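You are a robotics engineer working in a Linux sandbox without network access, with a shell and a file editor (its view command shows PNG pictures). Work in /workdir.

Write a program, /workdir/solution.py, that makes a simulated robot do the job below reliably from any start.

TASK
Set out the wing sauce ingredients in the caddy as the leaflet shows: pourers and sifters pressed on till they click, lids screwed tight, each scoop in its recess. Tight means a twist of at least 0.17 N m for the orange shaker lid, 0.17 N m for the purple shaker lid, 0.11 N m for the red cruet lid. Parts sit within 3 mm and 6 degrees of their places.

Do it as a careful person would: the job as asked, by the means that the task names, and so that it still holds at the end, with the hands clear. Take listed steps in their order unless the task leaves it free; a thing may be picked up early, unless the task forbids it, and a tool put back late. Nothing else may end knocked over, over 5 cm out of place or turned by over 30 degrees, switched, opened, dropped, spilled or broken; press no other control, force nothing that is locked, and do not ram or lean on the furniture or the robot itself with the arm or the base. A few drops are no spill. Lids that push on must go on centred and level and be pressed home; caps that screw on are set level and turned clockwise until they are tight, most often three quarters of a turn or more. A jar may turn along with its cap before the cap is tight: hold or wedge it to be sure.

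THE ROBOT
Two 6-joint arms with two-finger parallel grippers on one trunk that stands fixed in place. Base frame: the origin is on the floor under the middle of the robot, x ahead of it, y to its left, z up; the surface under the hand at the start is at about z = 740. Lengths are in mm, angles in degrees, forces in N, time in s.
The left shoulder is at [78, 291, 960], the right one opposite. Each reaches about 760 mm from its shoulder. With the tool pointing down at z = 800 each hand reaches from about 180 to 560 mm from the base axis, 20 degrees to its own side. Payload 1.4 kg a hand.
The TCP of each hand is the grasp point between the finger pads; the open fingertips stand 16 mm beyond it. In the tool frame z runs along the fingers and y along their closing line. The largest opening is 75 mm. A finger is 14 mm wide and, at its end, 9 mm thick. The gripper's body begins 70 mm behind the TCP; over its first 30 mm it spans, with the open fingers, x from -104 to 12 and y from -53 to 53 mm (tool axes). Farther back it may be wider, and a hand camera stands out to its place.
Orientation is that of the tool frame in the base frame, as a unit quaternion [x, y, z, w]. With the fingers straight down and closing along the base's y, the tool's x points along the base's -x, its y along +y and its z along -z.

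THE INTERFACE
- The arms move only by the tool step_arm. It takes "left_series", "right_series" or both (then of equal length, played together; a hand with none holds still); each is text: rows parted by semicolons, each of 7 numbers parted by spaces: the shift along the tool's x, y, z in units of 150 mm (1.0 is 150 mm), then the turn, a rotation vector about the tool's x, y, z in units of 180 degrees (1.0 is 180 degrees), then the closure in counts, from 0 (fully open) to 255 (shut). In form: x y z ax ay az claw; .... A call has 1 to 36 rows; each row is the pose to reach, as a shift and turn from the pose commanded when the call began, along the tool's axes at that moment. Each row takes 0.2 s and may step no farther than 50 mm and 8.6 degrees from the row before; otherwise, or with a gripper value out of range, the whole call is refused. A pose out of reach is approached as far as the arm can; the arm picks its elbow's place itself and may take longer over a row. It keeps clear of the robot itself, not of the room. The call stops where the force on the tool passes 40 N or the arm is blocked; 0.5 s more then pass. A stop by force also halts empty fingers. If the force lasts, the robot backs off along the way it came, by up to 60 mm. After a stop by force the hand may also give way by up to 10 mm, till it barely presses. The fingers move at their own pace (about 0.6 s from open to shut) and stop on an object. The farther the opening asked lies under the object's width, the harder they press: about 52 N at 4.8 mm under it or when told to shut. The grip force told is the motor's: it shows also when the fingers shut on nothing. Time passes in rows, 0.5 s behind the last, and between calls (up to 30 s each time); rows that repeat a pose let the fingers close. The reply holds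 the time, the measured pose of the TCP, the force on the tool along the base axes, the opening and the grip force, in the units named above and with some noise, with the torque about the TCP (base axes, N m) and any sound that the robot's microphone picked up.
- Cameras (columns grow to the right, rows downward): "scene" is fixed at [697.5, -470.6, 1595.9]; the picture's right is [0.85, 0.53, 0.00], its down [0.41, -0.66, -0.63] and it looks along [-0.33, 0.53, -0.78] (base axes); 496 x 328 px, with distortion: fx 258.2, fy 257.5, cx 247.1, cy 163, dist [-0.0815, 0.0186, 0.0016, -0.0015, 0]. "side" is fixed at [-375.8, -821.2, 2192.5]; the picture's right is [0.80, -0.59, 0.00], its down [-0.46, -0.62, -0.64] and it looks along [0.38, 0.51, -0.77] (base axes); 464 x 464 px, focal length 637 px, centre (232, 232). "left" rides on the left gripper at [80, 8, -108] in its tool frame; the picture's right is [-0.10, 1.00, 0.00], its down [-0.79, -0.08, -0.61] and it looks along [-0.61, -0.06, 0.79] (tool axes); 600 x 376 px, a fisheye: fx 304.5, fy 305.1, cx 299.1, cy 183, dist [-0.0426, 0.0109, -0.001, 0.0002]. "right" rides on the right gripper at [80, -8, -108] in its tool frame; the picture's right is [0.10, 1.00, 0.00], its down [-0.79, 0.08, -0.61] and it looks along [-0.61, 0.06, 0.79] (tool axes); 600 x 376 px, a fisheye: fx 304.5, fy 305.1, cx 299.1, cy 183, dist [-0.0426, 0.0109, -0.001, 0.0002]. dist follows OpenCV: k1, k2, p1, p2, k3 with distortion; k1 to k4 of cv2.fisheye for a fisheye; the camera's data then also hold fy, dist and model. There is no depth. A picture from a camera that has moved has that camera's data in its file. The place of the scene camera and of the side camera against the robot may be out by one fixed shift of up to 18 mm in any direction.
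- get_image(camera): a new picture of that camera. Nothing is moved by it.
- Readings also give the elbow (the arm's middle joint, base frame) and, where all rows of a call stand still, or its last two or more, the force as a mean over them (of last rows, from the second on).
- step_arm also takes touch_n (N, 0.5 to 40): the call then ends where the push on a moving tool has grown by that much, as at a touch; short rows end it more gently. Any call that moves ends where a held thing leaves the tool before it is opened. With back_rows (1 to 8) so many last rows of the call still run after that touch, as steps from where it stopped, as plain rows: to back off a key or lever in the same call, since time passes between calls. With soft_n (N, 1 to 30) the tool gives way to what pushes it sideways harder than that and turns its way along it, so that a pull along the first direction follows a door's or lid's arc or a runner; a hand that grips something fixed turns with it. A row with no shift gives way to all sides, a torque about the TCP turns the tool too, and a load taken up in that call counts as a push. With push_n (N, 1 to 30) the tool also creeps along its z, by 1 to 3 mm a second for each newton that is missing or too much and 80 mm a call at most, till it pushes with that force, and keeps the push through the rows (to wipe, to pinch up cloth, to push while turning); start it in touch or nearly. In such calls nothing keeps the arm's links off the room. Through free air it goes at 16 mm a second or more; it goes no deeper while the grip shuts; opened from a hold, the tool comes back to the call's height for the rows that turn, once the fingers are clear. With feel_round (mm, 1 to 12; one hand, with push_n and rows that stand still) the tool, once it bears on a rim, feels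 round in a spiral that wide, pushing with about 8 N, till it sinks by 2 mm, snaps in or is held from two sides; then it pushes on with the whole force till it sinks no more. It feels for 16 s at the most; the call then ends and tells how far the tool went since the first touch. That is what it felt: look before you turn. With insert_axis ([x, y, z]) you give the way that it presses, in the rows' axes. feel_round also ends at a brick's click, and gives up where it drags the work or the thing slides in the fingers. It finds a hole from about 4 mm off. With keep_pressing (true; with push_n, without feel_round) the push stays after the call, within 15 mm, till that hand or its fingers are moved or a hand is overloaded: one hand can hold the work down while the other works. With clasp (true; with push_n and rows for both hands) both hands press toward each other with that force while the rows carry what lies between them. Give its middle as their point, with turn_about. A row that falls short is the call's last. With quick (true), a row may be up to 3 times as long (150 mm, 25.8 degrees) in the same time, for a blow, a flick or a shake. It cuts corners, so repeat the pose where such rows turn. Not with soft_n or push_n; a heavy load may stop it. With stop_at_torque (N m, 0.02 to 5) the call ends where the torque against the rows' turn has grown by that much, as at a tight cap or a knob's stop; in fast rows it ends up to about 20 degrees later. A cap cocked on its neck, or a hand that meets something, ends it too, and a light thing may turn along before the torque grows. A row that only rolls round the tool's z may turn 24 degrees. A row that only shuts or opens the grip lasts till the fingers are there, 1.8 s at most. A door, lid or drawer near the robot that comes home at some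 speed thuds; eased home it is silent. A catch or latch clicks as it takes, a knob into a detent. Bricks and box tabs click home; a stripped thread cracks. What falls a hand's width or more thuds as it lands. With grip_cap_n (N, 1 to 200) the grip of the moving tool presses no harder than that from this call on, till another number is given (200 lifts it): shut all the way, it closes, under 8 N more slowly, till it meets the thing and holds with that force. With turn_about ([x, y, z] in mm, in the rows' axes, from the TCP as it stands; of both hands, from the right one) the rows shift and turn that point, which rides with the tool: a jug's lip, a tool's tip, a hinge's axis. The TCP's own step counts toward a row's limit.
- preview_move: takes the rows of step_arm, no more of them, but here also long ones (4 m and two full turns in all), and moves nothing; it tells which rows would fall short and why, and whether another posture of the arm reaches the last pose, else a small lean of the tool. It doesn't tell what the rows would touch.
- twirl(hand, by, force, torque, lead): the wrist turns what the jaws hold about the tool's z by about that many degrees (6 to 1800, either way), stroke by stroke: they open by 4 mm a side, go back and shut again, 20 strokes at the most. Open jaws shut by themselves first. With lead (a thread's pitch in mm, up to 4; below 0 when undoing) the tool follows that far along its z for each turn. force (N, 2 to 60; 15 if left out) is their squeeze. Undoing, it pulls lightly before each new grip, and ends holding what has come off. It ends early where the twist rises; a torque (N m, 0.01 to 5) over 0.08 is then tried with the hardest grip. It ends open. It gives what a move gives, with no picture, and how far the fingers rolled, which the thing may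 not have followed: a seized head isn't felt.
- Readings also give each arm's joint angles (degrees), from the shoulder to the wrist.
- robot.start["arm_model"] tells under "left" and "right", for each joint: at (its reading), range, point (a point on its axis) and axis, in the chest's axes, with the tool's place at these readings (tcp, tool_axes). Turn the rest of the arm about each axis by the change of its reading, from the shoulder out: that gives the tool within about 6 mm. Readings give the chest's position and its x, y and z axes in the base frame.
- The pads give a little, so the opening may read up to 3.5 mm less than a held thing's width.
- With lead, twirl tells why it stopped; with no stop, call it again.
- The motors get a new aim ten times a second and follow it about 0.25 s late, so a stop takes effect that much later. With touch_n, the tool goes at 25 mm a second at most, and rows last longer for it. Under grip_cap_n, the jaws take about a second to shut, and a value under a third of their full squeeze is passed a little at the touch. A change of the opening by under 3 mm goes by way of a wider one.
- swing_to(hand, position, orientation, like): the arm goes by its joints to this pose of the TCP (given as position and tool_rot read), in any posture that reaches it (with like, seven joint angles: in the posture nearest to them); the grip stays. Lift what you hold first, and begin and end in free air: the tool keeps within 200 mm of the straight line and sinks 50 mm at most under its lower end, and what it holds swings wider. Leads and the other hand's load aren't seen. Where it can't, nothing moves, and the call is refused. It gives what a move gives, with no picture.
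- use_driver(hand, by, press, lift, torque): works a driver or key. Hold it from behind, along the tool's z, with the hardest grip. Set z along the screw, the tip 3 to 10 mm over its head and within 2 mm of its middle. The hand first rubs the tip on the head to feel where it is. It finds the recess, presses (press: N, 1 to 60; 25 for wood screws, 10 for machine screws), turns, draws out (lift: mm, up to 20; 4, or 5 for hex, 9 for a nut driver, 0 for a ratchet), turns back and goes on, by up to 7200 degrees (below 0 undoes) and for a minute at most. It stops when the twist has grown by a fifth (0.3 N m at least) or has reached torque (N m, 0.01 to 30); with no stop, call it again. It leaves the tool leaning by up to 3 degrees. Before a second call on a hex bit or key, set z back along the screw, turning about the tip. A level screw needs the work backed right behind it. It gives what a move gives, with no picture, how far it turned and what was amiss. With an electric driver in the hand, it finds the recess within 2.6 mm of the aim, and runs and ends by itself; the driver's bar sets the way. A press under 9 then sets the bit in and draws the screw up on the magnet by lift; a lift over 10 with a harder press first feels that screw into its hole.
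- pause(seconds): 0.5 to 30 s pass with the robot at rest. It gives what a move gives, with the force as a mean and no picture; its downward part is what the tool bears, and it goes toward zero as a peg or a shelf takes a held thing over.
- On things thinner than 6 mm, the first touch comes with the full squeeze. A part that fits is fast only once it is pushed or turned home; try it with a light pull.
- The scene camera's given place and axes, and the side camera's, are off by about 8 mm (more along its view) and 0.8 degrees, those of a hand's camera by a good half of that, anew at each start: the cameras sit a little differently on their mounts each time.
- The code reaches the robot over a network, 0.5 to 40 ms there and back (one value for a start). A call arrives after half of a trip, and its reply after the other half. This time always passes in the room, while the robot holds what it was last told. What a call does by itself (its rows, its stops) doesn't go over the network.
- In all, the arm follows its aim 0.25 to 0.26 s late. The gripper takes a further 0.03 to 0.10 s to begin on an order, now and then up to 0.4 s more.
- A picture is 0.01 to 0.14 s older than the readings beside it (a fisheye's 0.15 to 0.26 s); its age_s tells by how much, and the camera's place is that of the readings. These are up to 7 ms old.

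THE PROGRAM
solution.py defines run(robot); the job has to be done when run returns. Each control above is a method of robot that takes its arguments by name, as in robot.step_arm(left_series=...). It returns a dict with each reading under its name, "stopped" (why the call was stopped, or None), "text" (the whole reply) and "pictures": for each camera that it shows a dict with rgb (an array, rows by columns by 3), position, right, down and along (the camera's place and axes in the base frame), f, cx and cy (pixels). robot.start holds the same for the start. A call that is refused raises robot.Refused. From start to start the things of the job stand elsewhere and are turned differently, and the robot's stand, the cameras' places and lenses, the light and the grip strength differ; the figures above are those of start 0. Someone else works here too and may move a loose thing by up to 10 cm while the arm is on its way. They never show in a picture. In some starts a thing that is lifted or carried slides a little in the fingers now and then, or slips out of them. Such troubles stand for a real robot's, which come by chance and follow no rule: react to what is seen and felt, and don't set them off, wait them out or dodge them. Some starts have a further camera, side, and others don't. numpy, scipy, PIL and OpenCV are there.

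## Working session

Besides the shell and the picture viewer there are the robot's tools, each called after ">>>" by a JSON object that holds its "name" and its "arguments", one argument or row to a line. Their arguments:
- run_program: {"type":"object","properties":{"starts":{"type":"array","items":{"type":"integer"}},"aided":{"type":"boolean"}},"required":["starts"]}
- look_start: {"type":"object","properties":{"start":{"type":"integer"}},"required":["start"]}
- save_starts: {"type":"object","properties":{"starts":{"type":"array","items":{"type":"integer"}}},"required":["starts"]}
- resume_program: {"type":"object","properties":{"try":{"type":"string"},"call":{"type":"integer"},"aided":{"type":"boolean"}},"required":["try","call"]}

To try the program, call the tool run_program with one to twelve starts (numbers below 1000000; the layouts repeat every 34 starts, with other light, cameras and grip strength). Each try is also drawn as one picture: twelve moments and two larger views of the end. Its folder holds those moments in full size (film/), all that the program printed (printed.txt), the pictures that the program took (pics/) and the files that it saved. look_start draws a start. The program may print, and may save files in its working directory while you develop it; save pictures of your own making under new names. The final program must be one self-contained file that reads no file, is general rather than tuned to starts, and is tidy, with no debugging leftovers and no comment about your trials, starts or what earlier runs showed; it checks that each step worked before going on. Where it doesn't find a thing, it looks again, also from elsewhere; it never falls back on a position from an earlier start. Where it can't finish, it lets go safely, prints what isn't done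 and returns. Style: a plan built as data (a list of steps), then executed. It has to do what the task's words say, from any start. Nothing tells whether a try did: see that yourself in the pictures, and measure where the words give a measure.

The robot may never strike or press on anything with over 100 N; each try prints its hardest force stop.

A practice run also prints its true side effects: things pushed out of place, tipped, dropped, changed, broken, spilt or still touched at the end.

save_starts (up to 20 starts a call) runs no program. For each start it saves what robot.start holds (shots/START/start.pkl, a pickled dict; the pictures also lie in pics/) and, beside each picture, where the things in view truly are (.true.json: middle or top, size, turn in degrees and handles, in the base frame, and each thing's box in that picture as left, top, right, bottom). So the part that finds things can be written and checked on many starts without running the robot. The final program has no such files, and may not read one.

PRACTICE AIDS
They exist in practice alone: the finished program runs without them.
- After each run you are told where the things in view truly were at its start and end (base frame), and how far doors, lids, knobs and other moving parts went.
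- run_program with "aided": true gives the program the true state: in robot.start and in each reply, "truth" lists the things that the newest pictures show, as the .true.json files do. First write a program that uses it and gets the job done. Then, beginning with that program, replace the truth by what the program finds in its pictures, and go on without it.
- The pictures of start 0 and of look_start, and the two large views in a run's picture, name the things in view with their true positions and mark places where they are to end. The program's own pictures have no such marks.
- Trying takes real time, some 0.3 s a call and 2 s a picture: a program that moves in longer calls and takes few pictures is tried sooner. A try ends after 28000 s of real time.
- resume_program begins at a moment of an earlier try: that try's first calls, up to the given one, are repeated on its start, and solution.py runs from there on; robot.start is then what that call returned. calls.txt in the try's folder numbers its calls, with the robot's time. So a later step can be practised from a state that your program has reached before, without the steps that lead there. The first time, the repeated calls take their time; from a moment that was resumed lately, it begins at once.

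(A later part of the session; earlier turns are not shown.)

>>> {"name": "run_program", "arguments": {
  "starts": [1010,1011,1012,1013,1014,1015,1016,1017,1018,1019],
  "aided": false
}}

```text
start 1010: the program ran to its end; ended at 1968 s after 1010 calls; force stops 0; side effects: none; picture: runs/042_start1010/film.png
truly, at the start (base frame, mm): bamboo caddy middle [387.0, 214.0, 757.0], turned 92.0 degrees; soy cruet middle [331.0, 713.0, 801.0], turned 153.0 degrees; vinegar cruet middle [596.0, 650.0, 803.0], turned -70.0 degrees; ginger shaker middle [481.0, 691.0, 784.0], turned -176.0 degrees; garlic shaker middle [522.0, 496.0, 791.0], turned -46.0 degrees; maple cruet middle [683.0, 506.0, 804.0], turned -112.0 degrees; half tablespoon scoop middle [268.0, -272.0, 748.0], turned -79.0 degrees; half teaspoon scoop middle [446.0, -275.0, 748.0], turned -76.0 degrees; teaspoon scoop middle [368.0, -89.0, 752.0], turned 76.0 degrees; tablespoon scoop middle [324.0, -169.0, 754.0], turned -76.0 degrees; blue pourer middle [231.0, -43.0, 754.0], turned -26.0 degrees; beige pourer middle [217.0, 35.0, 754.0], turned 26.0 degrees; yellow sifter middle [485.0, -96.0, 749.0], turned 155.0 degrees; orange shaker lid middle [568.0, 167.0, 750.0], turned 162.0 degrees; white sifter middle [603.0, -64.0, 745.0], turned -64.0 degrees; purple shaker lid middle [615.0, -209.0, 750.0], turned 61.0 degrees
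truly, at the end (base frame, mm): bamboo caddy middle [387.0, 214.0, 757.0], turned 92.0 degrees; soy cruet middle [317.0, 87.0, 811.0], turned 20.0 degrees; vinegar cruet middle [314.0, 149.0, 813.0], turned -157.0 degrees; ginger shaker middle [313.0, 210.0, 794.0], turned 90.0 degrees; garlic shaker middle [310.0, 275.0, 797.0], turned 1.0 degrees; maple cruet middle [309.0, 342.0, 814.0], turned 180.0 degrees; half tablespoon scoop middle [435.0, 152.0, 761.0], turned 92.0 degrees; half teaspoon scoop middle [435.0, 213.0, 761.0], turned 92.0 degrees; teaspoon scoop middle [431.0, 278.0, 761.0], turned 93.0 degrees; tablespoon scoop middle [424.0, 345.0, 763.0], turned 91.0 degrees; blue pourer middle [317.0, 87.0, 876.0], turned -73.0 degrees; beige pourer middle [314.0, 149.0, 880.0], turned 74.0 degrees; yellow sifter middle [313.0, 210.0, 836.0], turned 106.0 degrees; orange shaker lid middle [313.0, 210.0, 835.0], turned -25.0 degrees; white sifter middle [310.0, 275.0, 842.0], turned -56.0 degrees; purple shaker lid middle [310.0, 275.0, 841.0], turned 25.0 degrees
white sifter: it is not where it was
tablespoon scoop: the hold does not suit the place
The caddy is set out.

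start 1011: the program ran to its end; ended at 2086 s after 1046 calls; force stops 0; side effects: none; picture: runs/042_start1011/film.png
truly, at the start (base frame, mm): bamboo caddy middle [400.0, 60.0, 757.0], turned -90.0 degrees; soy cruet middle [569.0, 99.0, 801.0], turned -16.0 degrees; vinegar cruet middle [500.0, 359.0, 807.0], turned 135.0 degrees; ginger shaker middle [245.0, 162.0, 784.0], turned -71.0 degrees; garlic shaker middle [331.0, 421.0, 791.0], turned -180.0 degrees; maple cruet middle [432.0, 445.0, 808.0], turned -135.0 degrees; half tablespoon scoop middle [337.0, -173.0, 752.0], turned -90.0 degrees; half teaspoon scoop middle [335.0, -337.0, 752.0], turned -90.0 degrees; teaspoon scoop middle [336.0, -227.0, 752.0], turned -90.0 degrees; tablespoon scoop middle [563.0, -403.0, 750.0], turned 89.0 degrees; blue pourer middle [440.0, -224.0, 758.0], turned 149.0 degrees; beige pourer middle [555.0, 8.0, 754.0], turned 151.0 degrees; yellow sifter middle [271.0, -277.0, 749.0], turned -84.0 degrees; orange shaker lid middle [359.0, -411.0, 750.0], turned 45.0 degrees; white sifter middle [237.0, -87.0, 745.0], turned -51.0 degrees; purple shaker lid middle [621.0, -308.0, 750.0], turned -44.0 degrees
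truly, at the end (base frame, mm): bamboo caddy middle [400.0, 60.0, 757.0], turned -90.0 degrees; soy cruet middle [473.0, 186.0, 811.0], turned -10.0 degrees; vinegar cruet middle [474.0, 125.0, 813.0], turned 86.0 degrees; ginger shaker middle [473.0, 63.0, 794.0], turned -92.0 degrees; garlic shaker middle [473.0, -4.0, 797.0], turned 88.0 degrees; maple cruet middle [474.0, -68.0, 814.0], turned 177.0 degrees; half tablespoon scoop middle [354.0, 124.0, 761.0], turned -90.0 degrees; half teaspoon scoop middle [354.0, 63.0, 761.0], turned -91.0 degrees; teaspoon scoop middle [354.0, -2.0, 761.0], turned -90.0 degrees; tablespoon scoop middle [356.0, -69.0, 763.0], turned -90.0 degrees; blue pourer middle [473.0, 186.0, 876.0], turned 161.0 degrees; beige pourer middle [474.0, 125.0, 880.0], turned -178.0 degrees; yellow sifter middle [473.0, 63.0, 836.0], turned -50.0 degrees; orange shaker lid middle [473.0, 63.0, 835.0], turned 95.0 degrees; white sifter middle [473.0, -4.0, 842.0], turned -136.0 degrees; purple shaker lid middle [473.0, -4.0, 841.0], turned -54.0 degrees
tablespoon scoop: the hand met something
tablespoon scoop: it does not go in
The caddy is set out.

start 1012: the program ran to its end; ended at 2662 s after 1275 calls; force stops 0; side effects: none; picture: runs/042_start1012/film.png
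truly, at the start (base frame, mm): bamboo caddy middle [485.0, 74.0, 757.0], turned -89.0 degrees; soy cruet middle [727.0, 315.0, 801.0], turned 168.0 degrees; vinegar cruet middle [525.0, 443.0, 807.0], turned 166.0 degrees; ginger shaker middle [422.0, 426.0, 788.0], turned 113.0 degrees; garlic shaker middle [393.0, 561.0, 787.0], turned -6.0 degrees; maple cruet middle [658.0, 18.0, 804.0], turned 76.0 degrees; half tablespoon scoop middle [437.0, -173.0, 752.0], turned -90.0 degrees; half teaspoon scoop middle [517.0, -436.0, 741.0], turned -29.0 degrees; teaspoon scoop middle [436.0, -227.0, 752.0], turned -90.0 degrees; tablespoon scoop middle [391.0, -407.0, 750.0], turned 78.0 degrees; blue pourer middle [683.0, -66.0, 754.0], turned 164.0 degrees; beige pourer middle [600.0, -258.0, 758.0], turned -63.0 degrees; yellow sifter middle [325.0, -217.0, 745.0], turned -143.0 degrees; orange shaker lid middle [723.0, -331.0, 750.0], turned 50.0 degrees; white sifter middle [601.0, -162.0, 749.0], turned -164.0 degrees; purple shaker lid middle [714.0, -232.0, 750.0], turned -8.0 degrees
truly, at the end (base frame, mm): bamboo caddy middle [485.0, 74.0, 757.0], turned -89.0 degrees; soy cruet middle [556.0, 201.0, 811.0], turned 155.0 degrees; vinegar cruet middle [559.0, 140.0, 813.0], turned 125.0 degrees; ginger shaker middle [559.0, 78.0, 794.0], turned 89.0 degrees; garlic shaker middle [559.0, 12.0, 797.0], turned -91.0 degrees; maple cruet middle [561.0, -53.0, 814.0], turned 88.0 degrees; half tablespoon scoop middle [438.0, 138.0, 761.0], turned -89.0 degrees; half teaspoon scoop middle [437.0, 75.0, 761.0], turned -89.0 degrees; teaspoon scoop middle [439.0, 11.0, 761.0], turned -90.0 degrees; tablespoon scoop middle [442.0, -55.0, 763.0], turned -89.0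 degrees; blue pourer middle [556.0, 201.0, 876.0], turned -135.0 degrees; beige pourer middle [559.0, 140.0, 880.0], turned -33.0 degrees; orange shaker lid middle [559.0, 78.0, 835.0], turned 19.0 degrees; white sifter middle [559.0, 12.0, 842.0], turned 172.0 degrees; purple shaker lid middle [559.0, 12.0, 841.0], turned -34.0 degrees; red cruet lid middle [561.0, -53.0, 873.0], turned 27.0 degrees
garlic shaker: it is no longer under the hand
garlic shaker: stopped in row 10 (left hand): the held thing left the tool; the commanded pose is now the measured one
garlic shaker: it lies the other way round
garlic shaker: something is in the way
vinegar cruet: stopped in row 7 (left hand): the held thing left the tool; the commanded pose is now the measured one
garlic shaker: it is not where it was
garlic shaker: it lies the other way round
garlic shaker: it is not where it was
garlic shaker: it lies the other way round
garlic shaker: it is no longer under the hand
garlic shaker: it lies the other way round
garlic shaker: it is not where it was
garlic shaker: it is not where it was
half teaspoon scoop: it is no longer under the hand
The caddy is set out.

start 1013: the program ran to its end; ended at 1835 s after 981 calls; force stops 0; side effects: none; picture: runs/042_start1013/film.png
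truly, at the start (base frame, mm): bamboo caddy middle [455.0, 159.0, 757.0], turned -89.0 degrees; soy cruet middle [271.0, 555.0, 801.0], turned 120.0 degrees; vinegar cruet middle [467.0, 658.0, 803.0], turned -37.0 degrees; ginger shaker middle [346.0, 454.0, 788.0], turned 161.0 degrees; garlic shaker middle [474.0, 531.0, 791.0], turned -179.0 degrees; maple cruet middle [541.0, 551.0, 808.0], turned 171.0 degrees; half tablespoon scoop middle [387.0, -73.0, 752.0], turned -90.0 degrees; half teaspoon scoop middle [386.0, -317.0, 748.0], turned -79.0 degrees; teaspoon scoop middle [386.0, -127.0, 752.0], turned -90.0 degrees; tablespoon scoop middle [315.0, -226.0, 754.0], turned -57.0 degrees; blue pourer middle [554.0, -142.0, 758.0], turned -115.0 degrees; beige pourer middle [574.0, -232.0, 758.0], turned -156.0 degrees; yellow sifter middle [618.0, 91.0, 745.0], turned -122.0 degrees; orange shaker lid middle [671.0, -208.0, 750.0], turned 67.0 degrees; white sifter middle [290.0, 27.0, 745.0], turned -113.0 degrees; purple shaker lid middle [574.0, -302.0, 750.0], turned 178.0 degrees
truly, at the end (base frame, mm): bamboo caddy middle [455.0, 159.0, 757.0], turned -89.0 degrees; soy cruet middle [527.0, 287.0, 811.0], turned 66.0 degrees; vinegar cruet middle [528.0, 224.0, 813.0], turned -73.0 degrees; ginger shaker middle [529.0, 162.0, 794.0], turned 89.0 degrees; garlic shaker middle [531.0, 98.0, 797.0], turned 89.0 degrees; maple cruet middle [532.0, 30.0, 814.0], turned 89.0 degrees; half tablespoon scoop middle [407.0, 222.0, 761.0], turned -89.0 degrees; half teaspoon scoop middle [407.0, 161.0, 761.0], turned -89.0 degrees; teaspoon scoop middle [408.0, 95.0, 761.0], turned -88.0 degrees; tablespoon scoop middle [414.0, 29.0, 763.0], turned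 -90.0 degrees; blue pourer middle [527.0, 287.0, 876.0], turned -65.0 degrees; beige pourer middle [528.0, 224.0, 880.0], turned -151.0 degrees; yellow sifter middle [529.0, 162.0, 836.0], turned -158.0 degrees; orange shaker lid middle [529.0, 162.0, 835.0], turned 12.0 degrees; purple shaker lid middle [531.0, 98.0, 841.0], turned 78.0 degrees; red cruet lid middle [532.0, 30.0, 873.0], turned 141.0 degrees
vinegar cruet: it slipped out of the fingers
The caddy is set out.

start 1014: the program ran to its end; ended at 2007 s after 989 calls; force stops 0; side effects: none; picture: runs/042_start1014/film.png
truly, at the start (base frame, mm): bamboo caddy middle [350.0, 60.0, 757.0], turned -90.0 degrees; soy cruet middle [413.0, 414.0, 805.0], turned 1.0 degrees; vinegar cruet middle [308.0, 333.0, 807.0], turned 94.0 degrees; ginger shaker middle [521.0, 82.0, 784.0], turned -90.0 degrees; garlic shaker middle [289.0, 494.0, 791.0], turned -147.0 degrees; maple cruet middle [512.0, 205.0, 804.0], turned 58.0 degrees; half tablespoon scoop middle [292.0, -308.0, 752.0], turned -76.0 degrees; half teaspoon scoop middle [312.0, -225.0, 752.0], turned -79.0 degrees; teaspoon scoop middle [197.0, -3.0, 748.0], turned 17.0 degrees; tablespoon scoop middle [275.0, -414.0, 750.0], turned -73.0 degrees; blue pourer middle [493.0, -82.0, 754.0], turned 114.0 degrees; beige pourer middle [563.0, -389.0, 754.0], turned 61.0 degrees; yellow sifter middle [441.0, -245.0, 749.0], turned -61.0 degrees; orange shaker lid middle [464.0, -348.0, 754.0], turned -41.0 degrees; white sifter middle [565.0, -303.0, 745.0], turned -37.0 degrees; purple shaker lid middle [470.0, -179.0, 754.0], turned -90.0 degrees
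truly, at the end (base frame, mm): bamboo caddy middle [350.0, 60.0, 757.0], turned -90.0 degrees; soy cruet middle [423.0, 187.0, 811.0], turned -35.0 degrees; vinegar cruet middle [424.0, 124.0, 813.0], turned 49.0 degrees; ginger shaker middle [424.0, 62.0, 794.0], turned -92.0 degrees; garlic shaker middle [423.0, -2.0, 797.0], turned 89.0 degrees; maple cruet middle [424.0, -69.0, 814.0], turned -2.0 degrees; half tablespoon scoop middle [305.0, 124.0, 761.0], turned -90.0 degrees; half teaspoon scoop middle [303.0, 63.0, 761.0], turned -90.0 degrees; teaspoon scoop middle [302.0, -3.0, 761.0], turned -90.0 degrees; tablespoon scoop middle [305.0, -69.0, 763.0], turned -90.0 degrees; blue pourer middle [423.0, 187.0, 876.0], turned -165.0 degrees; beige pourer middle [424.0, 124.0, 880.0], turned 136.0 degrees; yellow sifter middle [424.0, 62.0, 836.0], turned -34.0 degrees; orange shaker lid middle [424.0, 62.0, 835.0], turned 47.0 degrees; white sifter middle [423.0, -2.0, 842.0], turned 30.0 degrees; purple shaker lid middle [423.0, -2.0, 841.0], turned -162.0 degrees
half teaspoon scoop: it is not where it was
The caddy is set out.

start 1015: the program ran to its end; ended at 2121 s after 1141 calls; force stops 0; side effects: none; picture: runs/042_start1015/film.png
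truly, at the start (base frame, mm): bamboo caddy middle [450.0, 160.0, 757.0], turned -90.0 degrees; soy cruet middle [656.0, 603.0, 801.0], turned 102.0 degrees; vinegar cruet middle [342.0, 618.0, 803.0], turned 92.0 degrees; ginger shaker middle [298.0, 68.0, 784.0], turned 79.0 degrees; garlic shaker middle [371.0, 516.0, 791.0], turned -15.0 degrees; maple cruet middle [515.0, 403.0, 808.0], turned 88.0 degrees; half tablespoon scoop middle [387.0, -73.0, 752.0], turned -90.0 degrees; half teaspoon scoop middle [507.0, -293.0, 751.0], turned -122.0 degrees; teaspoon scoop middle [386.0, -127.0, 752.0], turned -90.0 degrees; tablespoon scoop middle [664.0, -230.0, 750.0], turned -8.0 degrees; blue pourer middle [333.0, -294.0, 754.0], turned -156.0 degrees; beige pourer middle [618.0, 129.0, 754.0], turned -60.0 degrees; yellow sifter middle [432.0, -179.0, 749.0], turned 108.0 degrees; orange shaker lid middle [617.0, 191.0, 750.0], turned -166.0 degrees; white sifter middle [618.0, 59.0, 745.0], turned 23.0 degrees; purple shaker lid middle [570.0, -79.0, 754.0], turned -90.0 degrees
truly, at the end (base frame, mm): bamboo caddy middle [450.0, 160.0, 757.0], turned -90.0 degrees; soy cruet middle [523.0, 286.0, 811.0], turned 77.0 degrees; vinegar cruet middle [524.0, 225.0, 813.0], turned 43.0 degrees; ginger shaker middle [525.0, 164.0, 794.0], turned 88.0 degrees; garlic shaker middle [525.0, 98.0, 797.0], turned -91.0 degrees; maple cruet middle [524.0, 31.0, 814.0], turned 87.0 degrees; half tablespoon scoop middle [405.0, 224.0, 761.0], turned -90.0 degrees; half teaspoon scoop middle [402.0, 163.0, 761.0], turned -90.0 degrees; teaspoon scoop middle [404.0, 98.0, 761.0], turned -90.0 degrees; tablespoon scoop middle [406.0, 30.0, 763.0], turned -90.0 degrees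; blue pourer middle [523.0, 286.0, 876.0], turned -69.0 degrees; beige pourer middle [524.0, 225.0, 880.0], turned -30.0 degrees; yellow sifter middle [525.0, 164.0, 836.0], turned -126.0 degrees; orange shaker lid middle [525.0, 164.0, 835.0], turned 40.0 degrees; white sifter middle [525.0, 98.0, 842.0], turned -29.0 degrees; purple shaker lid middle [525.0, 98.0, 841.0], turned -172.0 degrees
soy cruet: stopped in row 7 (left hand): the held thing left the tool; the commanded pose is now the measured one
vinegar cruet: stopped in row 7 (left hand): the held thing left the tool; the commanded pose is now the measured one
half teaspoon scoop: the hold does not suit the place
half teaspoon scoop: the hold does not suit the place
tablespoon scoop: it is not where it was
The caddy is set out.

start 1016: the program ran to its end; ended at 1862 s after 944 calls; force stops 0; side effects: none; picture: runs/042_start1016/film.png
truly, at the start (base frame, mm): bamboo caddy middle [350.0, 110.0, 757.0], turned -90.0 degrees; soy cruet middle [310.0, 427.0, 805.0], turned 2.0 degrees; vinegar cruet middle [448.0, 448.0, 807.0], turned -27.0 degrees; ginger shaker middle [197.0, 116.0, 784.0], turned -164.0 degrees; garlic shaker middle [431.0, 583.0, 787.0], turned -32.0 degrees; maple cruet middle [510.0, 145.0, 804.0], turned -91.0 degrees; half tablespoon scoop middle [287.0, -123.0, 752.0], turned -90.0 degrees; half teaspoon scoop middle [299.0, -343.0, 751.0], turned 155.0 degrees; teaspoon scoop middle [286.0, -177.0, 752.0], turned -90.0 degrees; tablespoon scoop middle [311.0, -243.0, 754.0], turned 79.0 degrees; blue pourer middle [546.0, -132.0, 754.0], turned 128.0 degrees; beige pourer middle [373.0, -353.0, 754.0], turned -128.0 degrees; yellow sifter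 middle [512.0, -6.0, 745.0], turned 175.0 degrees; orange shaker lid middle [470.0, -217.0, 754.0], turned -90.0 degrees; white sifter middle [449.0, -355.0, 745.0], turned 56.0 degrees; purple shaker lid middle [553.0, -244.0, 750.0], turned -145.0 degrees
truly, at the end (base frame, mm): bamboo caddy middle [350.0, 110.0, 757.0], turned -90.0 degrees; soy cruet middle [425.0, 236.0, 811.0], turned -30.0 degrees; vinegar cruet middle [424.0, 174.0, 813.0], turned -89.0 degrees; ginger shaker middle [423.0, 113.0, 794.0], turned 178.0 degrees; garlic shaker middle [424.0, 46.0, 797.0], turned -92.0 degrees; maple cruet middle [424.0, -19.0, 814.0], turned -92.0 degrees; half tablespoon scoop middle [304.0, 174.0, 761.0], turned -90.0 degrees; half teaspoon scoop middle [302.0, 114.0, 761.0], turned -90.0 degrees; teaspoon scoop middle [303.0, 48.0, 761.0], turned -90.0 degrees; tablespoon scoop middle [306.0, -18.0, 763.0], turned -90.0 degrees; blue pourer middle [425.0, 236.0, 876.0], turned -168.0 degrees; beige pourer middle [424.0, 174.0, 880.0], turned 19.0 degrees; yellow sifter middle [423.0, 113.0, 836.0], turned 171.0 degrees; orange shaker lid middle [423.0, 113.0, 835.0], turned -93.0 degrees; white sifter middle [424.0, 46.0, 842.0], turned -158.0 degrees; purple shaker lid middle [424.0, 46.0, 841.0], turned -158.0 degrees
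The caddy is set out.

start 1017: the program ran to its end; ended at 2356 s after 1215 calls; force stops 0; side effects: none; picture: runs/042_start1017/film.png
truly, at the start (base frame, mm): bamboo caddy middle [400.0, 160.0, 757.0], turned -90.0 degrees; soy cruet middle [220.0, 340.0, 801.0], turned -176.0 degrees; vinegar cruet middle [590.0, 439.0, 803.0], turned -112.0 degrees; ginger shaker middle [390.0, 505.0, 788.0], turned -138.0 degrees; garlic shaker middle [382.0, 394.0, 791.0], turned -153.0 degrees; maple cruet middle [489.0, 526.0, 808.0], turned -111.0 degrees; half tablespoon scoop middle [337.0, -73.0, 752.0], turned -90.0 degrees; half teaspoon scoop middle [414.0, -310.0, 748.0], turned -115.0 degrees; teaspoon scoop middle [336.0, -127.0, 752.0], turned -90.0 degrees; tablespoon scoop middle [339.0, -183.0, 754.0], turned -90.0 degrees; blue pourer middle [298.0, -232.0, 758.0], turned -163.0 degrees; beige pourer middle [241.0, 11.0, 754.0], turned 78.0 degrees; yellow sifter middle [615.0, -95.0, 745.0], turned -117.0 degrees; orange shaker lid middle [611.0, -263.0, 750.0], turned -62.0 degrees; white sifter middle [565.0, 28.0, 745.0], turned -39.0 degrees; purple shaker lid middle [487.0, -119.0, 754.0], turned -29.0 degrees
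truly, at the end (base frame, mm): bamboo caddy middle [400.0, 160.0, 757.0], turned -90.0 degrees; soy cruet middle [474.0, 286.0, 811.0], turned -148.0 degrees; vinegar cruet middle [474.0, 224.0, 813.0], turned -122.0 degrees; ginger shaker middle [475.0, 163.0, 794.0], turned 177.0 degrees; garlic shaker middle [474.0, 98.0, 797.0], turned 179.0 degrees; maple cruet middle [474.0, 31.0, 814.0], turned 178.0 degrees; half tablespoon scoop middle [355.0, 224.0, 761.0], turned -89.0 degrees; half teaspoon scoop middle [353.0, 164.0, 761.0], turned -90.0 degrees; teaspoon scoop middle [354.0, 99.0, 761.0], turned -90.0 degrees; tablespoon scoop middle [357.0, 32.0, 765.0], turned 90.0 degrees; blue pourer middle [474.0, 286.0, 876.0], turned -89.0 degrees; beige pourer middle [474.0, 224.0, 880.0], turned 132.0 degrees; yellow sifter middle [475.0, 163.0, 836.0], turned -89.0 degrees; orange shaker lid middle [475.0, 163.0, 835.0], turned -96.0 degrees; white sifter middle [474.0, 98.0, 842.0], turned -24.0 degrees; purple shaker lid middle [474.0, 98.0, 841.0], turned -137.0 degrees
teaspoon scoop: the hold does not suit the place
teaspoon scoop: it does not go in
teaspoon scoop: it does not go in
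teaspoon scoop: it does not go in
tablespoon scoop: it has not stayed in its recess
tablespoon scoop: it does not sit right
tablespoon scoop: it does not go in
The caddy is set out.

start 1018: the program ran to its end; ended at 2092 s after 1098 calls; force stops 0; side effects: none; picture: runs/042_start1018/film.png
truly, at the start (base frame, mm): bamboo caddy middle [540.0, 157.0, 757.0], turned -82.0 degrees; soy cruet middle [522.0, 568.0, 805.0], turned 35.0 degrees; vinegar cruet middle [491.0, 401.0, 807.0], turned -119.0 degrees; ginger shaker middle [415.0, 410.0, 788.0], turned -90.0 degrees; garlic shaker middle [414.0, 506.0, 791.0], turned 42.0 degrees; maple cruet middle [633.0, 451.0, 808.0], turned 17.0 degrees; half tablespoon scoop middle [317.0, -41.0, 748.0], turned -173.0 degrees; half teaspoon scoop middle [454.0, -280.0, 752.0], turned -149.0 degrees; teaspoon scoop middle [456.0, -94.0, 752.0], turned 27.0 degrees; tablespoon scoop middle [439.0, -183.0, 754.0], turned -90.0 degrees; blue pourer middle [637.0, -203.0, 758.0], turned 60.0 degrees; beige pourer middle [721.0, -262.0, 754.0], turned -1.0 degrees; yellow sifter middle [543.0, -323.0, 745.0], turned -107.0 degrees; orange shaker lid middle [577.0, -117.0, 754.0], turned -60.0 degrees; white sifter middle [322.0, -152.0, 745.0], turned -16.0 degrees; purple shaker lid middle [723.0, -122.0, 750.0], turned 163.0 degrees
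truly, at the end (base frame, mm): bamboo caddy middle [540.0, 157.0, 757.0], turned -82.0 degrees; soy cruet middle [595.0, 292.0, 811.0], turned 12.0 degrees; vinegar cruet middle [606.0, 231.0, 813.0], turned -135.0 degrees; ginger shaker middle [613.0, 170.0, 794.0], turned -85.0 degrees; garlic shaker middle [622.0, 105.0, 797.0], turned 5.0 degrees; maple cruet middle [630.0, 39.0, 814.0], turned 6.0 degrees; half tablespoon scoop middle [486.0, 214.0, 761.0], turned -83.0 degrees; half teaspoon scoop middle [494.0, 154.0, 761.0], turned -82.0 degrees; teaspoon scoop middle [504.0, 89.0, 761.0], turned -82.0 degrees; tablespoon scoop middle [513.0, 24.0, 763.0], turned -82.0 degrees; blue pourer middle [595.0, 292.0, 876.0], turned 139.0 degrees; beige pourer middle [606.0, 231.0, 880.0], turned 45.0 degrees; yellow sifter middle [613.0, 170.0, 836.0], turned 26.0 degrees; orange shaker lid middle [613.0, 170.0, 835.0], turned -157.0 degrees; white sifter middle [622.0, 105.0, 842.0], turned -36.0 degrees; purple shaker lid middle [622.0, 105.0, 841.0], turned 71.0 degrees
The caddy is set out.

start 1019: the program ran to its end; ended at 2410 s after 1141 calls; force stops 0; side effects: none; picture: runs/042_start1019/film.png
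truly, at the start (base frame, mm): bamboo caddy middle [496.0, 181.0, 757.0], turned 166.0 degrees; soy cruet middle [322.0, 520.0, 801.0], turned 0.0 degrees; vinegar cruet middle [596.0, 573.0, 807.0], turned -140.0 degrees; ginger shaker middle [437.0, 411.0, 788.0], turned 141.0 degrees; garlic shaker middle [692.0, 429.0, 787.0], turned 174.0 degrees; maple cruet middle [546.0, 411.0, 808.0], turned -102.0 degrees; half tablespoon scoop middle [437.0, -73.0, 752.0], turned -90.0 degrees; half teaspoon scoop middle [462.0, -143.0, 752.0], turned -78.0 degrees; teaspoon scoop middle [480.0, -289.0, 748.0], turned 92.0 degrees; tablespoon scoop middle [715.0, -150.0, 750.0], turned 142.0 degrees; blue pourer middle [630.0, -81.0, 758.0], turned 71.0 degrees; beige pourer middle [416.0, -10.0, 754.0], turned -167.0 degrees; yellow sifter middle [369.0, -123.0, 749.0], turned 7.0 degrees; orange shaker lid middle [716.0, -279.0, 750.0], turned -51.0 degrees; white sifter middle [498.0, -213.0, 749.0], turned -23.0 degrees; purple shaker lid middle [617.0, -158.0, 754.0], turned -107.0 degrees
truly, at the end (base frame, mm): bamboo caddy middle [496.0, 181.0, 757.0], turned 166.0 degrees; soy cruet middle [601.0, 79.0, 811.0], turned -68.0 degrees; vinegar cruet middle [540.0, 93.0, 813.0], turned 174.0 degrees; ginger shaker middle [481.0, 108.0, 794.0], turned 74.0 degrees; garlic shaker middle [416.0, 124.0, 797.0], turned 165.0 degrees; maple cruet middle [353.0, 141.0, 814.0], turned -106.0 degrees; half tablespoon scoop middle [570.0, 211.0, 761.0], turned 167.0 degrees; half teaspoon scoop middle [510.0, 227.0, 761.0], turned 166.0 degrees; teaspoon scoop middle [447.0, 241.0, 761.0], turned 167.0 degrees; tablespoon scoop middle [382.0, 254.0, 763.0], turned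 166.0 degrees; blue pourer middle [601.0, 79.0, 876.0], turned 126.0 degrees; beige pourer middle [540.0, 93.0, 880.0], turned 134.0 degrees; yellow sifter middle [481.0, 108.0, 836.0], turned 19.0 degrees; orange shaker lid middle [481.0, 108.0, 835.0], turned -139.0 degrees; white sifter middle [416.0, 124.0, 842.0], turned -19.0 degrees; purple shaker lid middle [416.0, 124.0, 841.0], turned 166.0 degrees
garlic shaker: it is no longer under the hand
yellow sifter: it does not go in
teaspoon scoop: a finger stands on something
teaspoon scoop: a finger stands on something
The caddy is set out.
```

```bash
cd /workdir; ls runs/042_start1017 runs/042_start1017/film; ls runs/042_start1017/pics | wc -l; ls runs/042_start1017/pics | tail -60 | tr '\n' ' '; sed -n 1,5p runs/042_start1017/calls.txt | cut -c1-250; cat tools/pm.py
```

```text
runs/042_start1017:
calls.txt
film
film.png
pics
printed.txt
solution.py

runs/042_start1017/film:
00_0s.png
01_65s.png
02_152s.png
03_239s.png
04_382s.png
05_591s.png
06_812s.png
07_1059s.png
08_1304s.png
09_1606s.png
10_1983s.png
11_2356s.png
400
832_right.json 832_right.png 836_right.json 836_right.png 839_right.json 839_right.png 851_right.json 851_right.png 854_right.json 854_right.png 858_right.json 858_right.png 863_right.json 863_right.png 867_right.json 867_right.png 870_right.json 870_right.png 879_right.json 879_right.png 883_left.json 883_left.png 887_left.json 887_left.png 894_left.json 894_left.png 898_left.json 898_left.png 902_left.json 902_left.png 906_left.json 906_left.png 909_left.json 909_left.png 918_left.json 918_left.png 921_left.json 921_left.png 925_left.json 925_left.png 929_left.json 929_left.png 933_left.json 933_left.png 937_left.json 937_left.png 959_left.json 959_left.png 962_left.json 962_left.png 971_left.json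 971_left.png 976_left.json 976_left.png 980_left.json 980_left.png 984_left.json 984_left.png 987_left.json 987_left.png 1 3.5 s step_arm
2 7.6 s step_arm
3 8.6 s pause
4 8.6 s get_image
5 15.2 s step_arm
import sys,glob,cv2,numpy as np,os
# pm.py run start first last [cols width]
d=f'/workdir/runs/{int(sys.argv[1]):03d}_start{sys.argv[2]}/pics/'
fs=sorted(((int(os.path.basename(f).split('_')[0]),f) for f in glob.glob(d+'*.png')))
sel=[int(x) for x in sys.argv[3].split(',')] if ',' in sys.argv[3] else None
fs=[(n,f) for n,f in fs if (n in sel if sel else int(sys.argv[3])<=n<=int(sys.argv[4]))]
cols=int(sys.argv[5]) if len(sys.argv)>5 else 4; w=int(sys.argv[6]) if len(sys.argv)>6 else 320
ims=[]
for n,f in fs:
    im=cv2.imread(f); im=cv2.resize(im,(w,w*376//600),interpolation=cv2.INTER_AREA if w<600 else cv2.INTER_CUBIC); cv2.putText(im,os.path.basename(f)[:-4],(3,14),0,0.5,(0,255,255),1); ims.append(im)
while len(ims)%cols: ims.append(0*ims[0])
cv2.imwrite('/workdir/view/a.png',np.vstack([np.hstack(ims[i:i+cols]) for i in range(0,len(ims),cols)])); print([n for n,_ in fs])
```

View /workdir/runs/042_start1017/film.png

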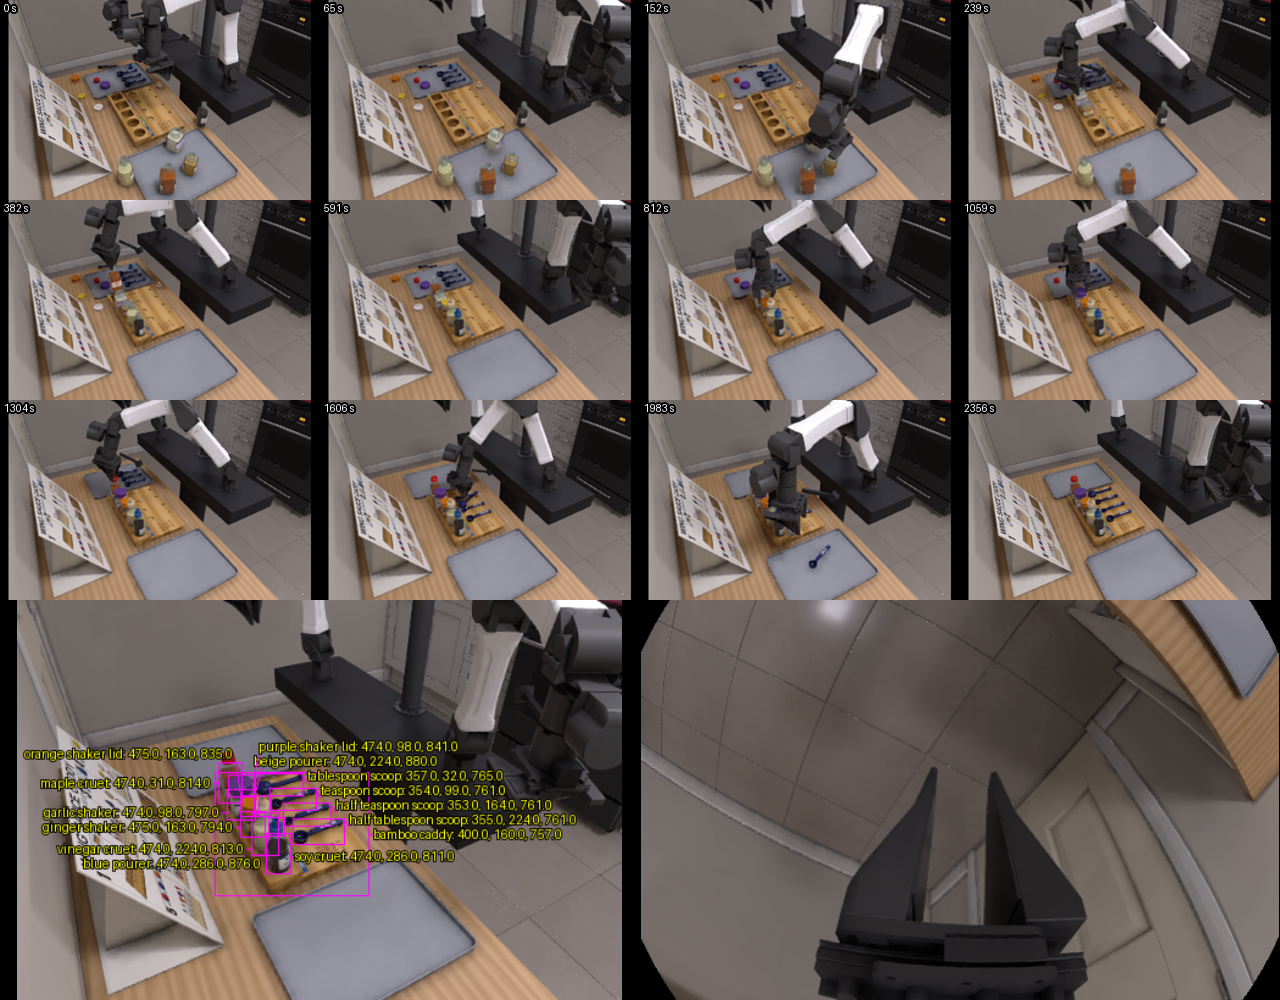

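View /workdir/runs/042_start1012/film.png

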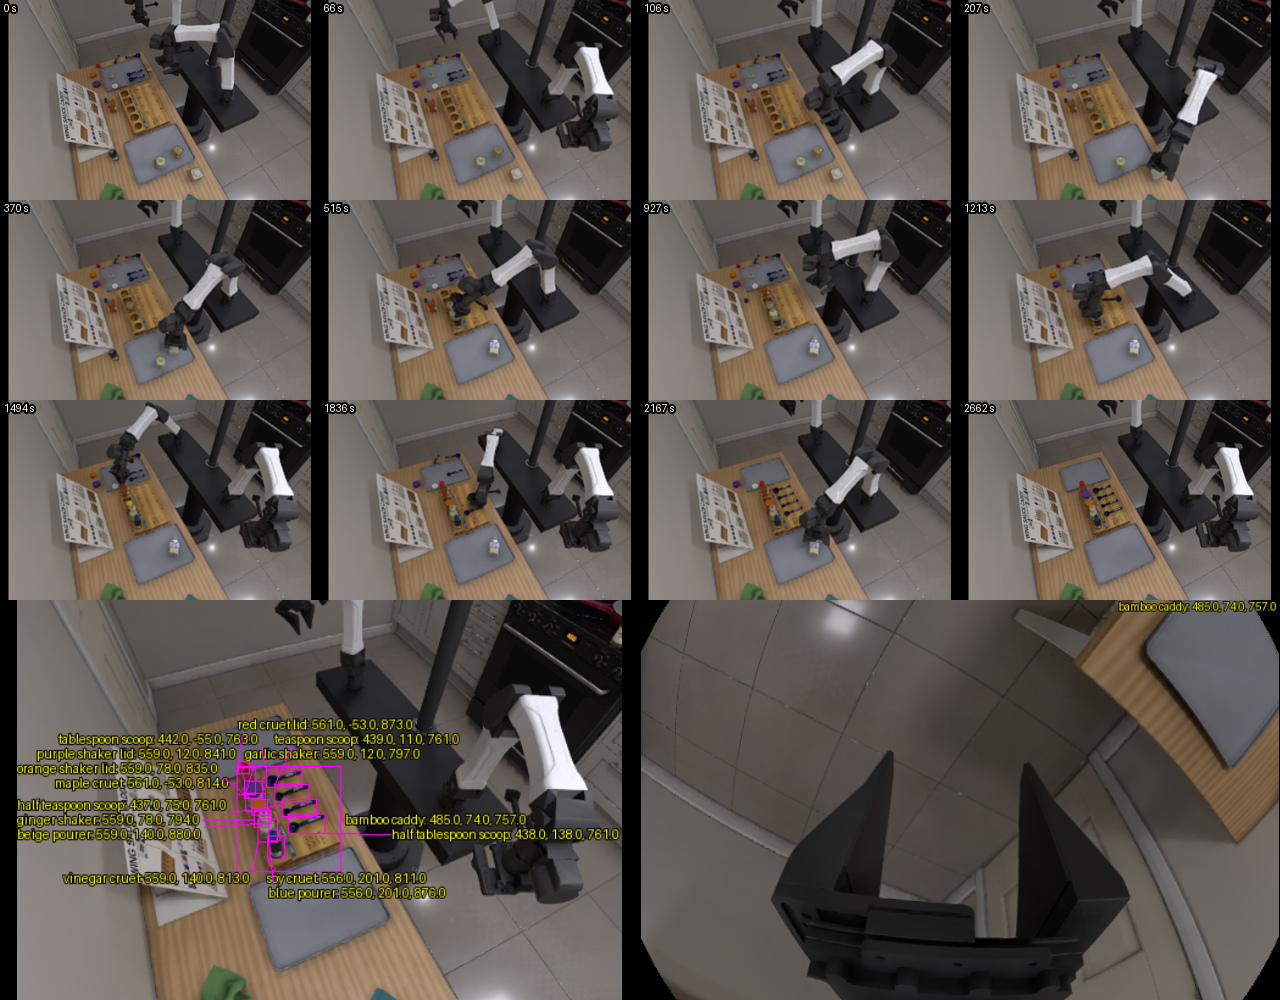

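```bash
cd /workdir && ls runs/042_start1017/pics | grep png | sed 's/.png//' | sort -n | awk -F_ '$1>640' | tr '\n' ' '; python3 tools/pm.py 42 1017 700 880 0 2>/dev/null | head -1; python3 tools/pm.py 42 1017 690 880 6 260; cp view/a.png view/b.png; python3 tools/pm.py 42 1017 881 1215 6 260
```

```text
679_right 683_right 688_right 692_right 695_right 706_right 710_left 715_left 793_left 798_left 803_left 807_left 810_left 819_left 823_right 827_right 832_right 836_right 839_right 851_right 854_right 858_right 863_right 867_right 870_right 879_right 883_left 887_left 894_left 898_left 902_left 906_left 909_left 918_left 921_left 925_left 929_left 933_left 937_left 959_left 962_left 971_left 976_left 980_left 984_left 987_left 1009_left 1012_left 1022_left 1026_left 1030_left 1034_left 1037_left 1059_left 1062_left 1071_left 1074_left 1077_left 1080_left 1083_left 1086_left 1089_left 1092_left 1095_left 1098_left 1102_left 1105_left 1108_left 1111_left 1115_right 1118_right 1121_right 1124_right 1127_right 1130_right 1134_right 1138_right 1142_right 1146_right 1149_right 1160_right 1165_left 1169_left 1173_left 1177_left 1180_left 1204_left 1207_left 1217_left 1221_left 1225_left 1229_left 1232_left 1243_left 1246_left 1250_left 1254_left 1258_left 1262_left 1271_left 1274_left 1277_left 1280_left [692, 695, 706, 710, 715, 793, 798, 803, 807, 810, 819, 823, 827, 832, 836, 839, 851, 854, 858, 863, 867, 870, 879]
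[883, 887, 894, 898, 902, 906, 909, 918, 921, 925, 929, 933, 937, 959, 962, 971, 976, 980, 984, 987, 1009, 1012, 1022, 1026, 1030, 1034, 1037, 1059, 1062, 1071, 1074, 1077, 1080, 1083, 1086, 1089, 1092, 1095, 1098, 1102, 1105, 1108, 1111, 1115, 1118, 1121, 1124, 1127, 1130, 1134, 1138, 1142, 1146, 1149, 1160, 1165, 1169, 1173, 1177, 1180, 1204, 1207]
```

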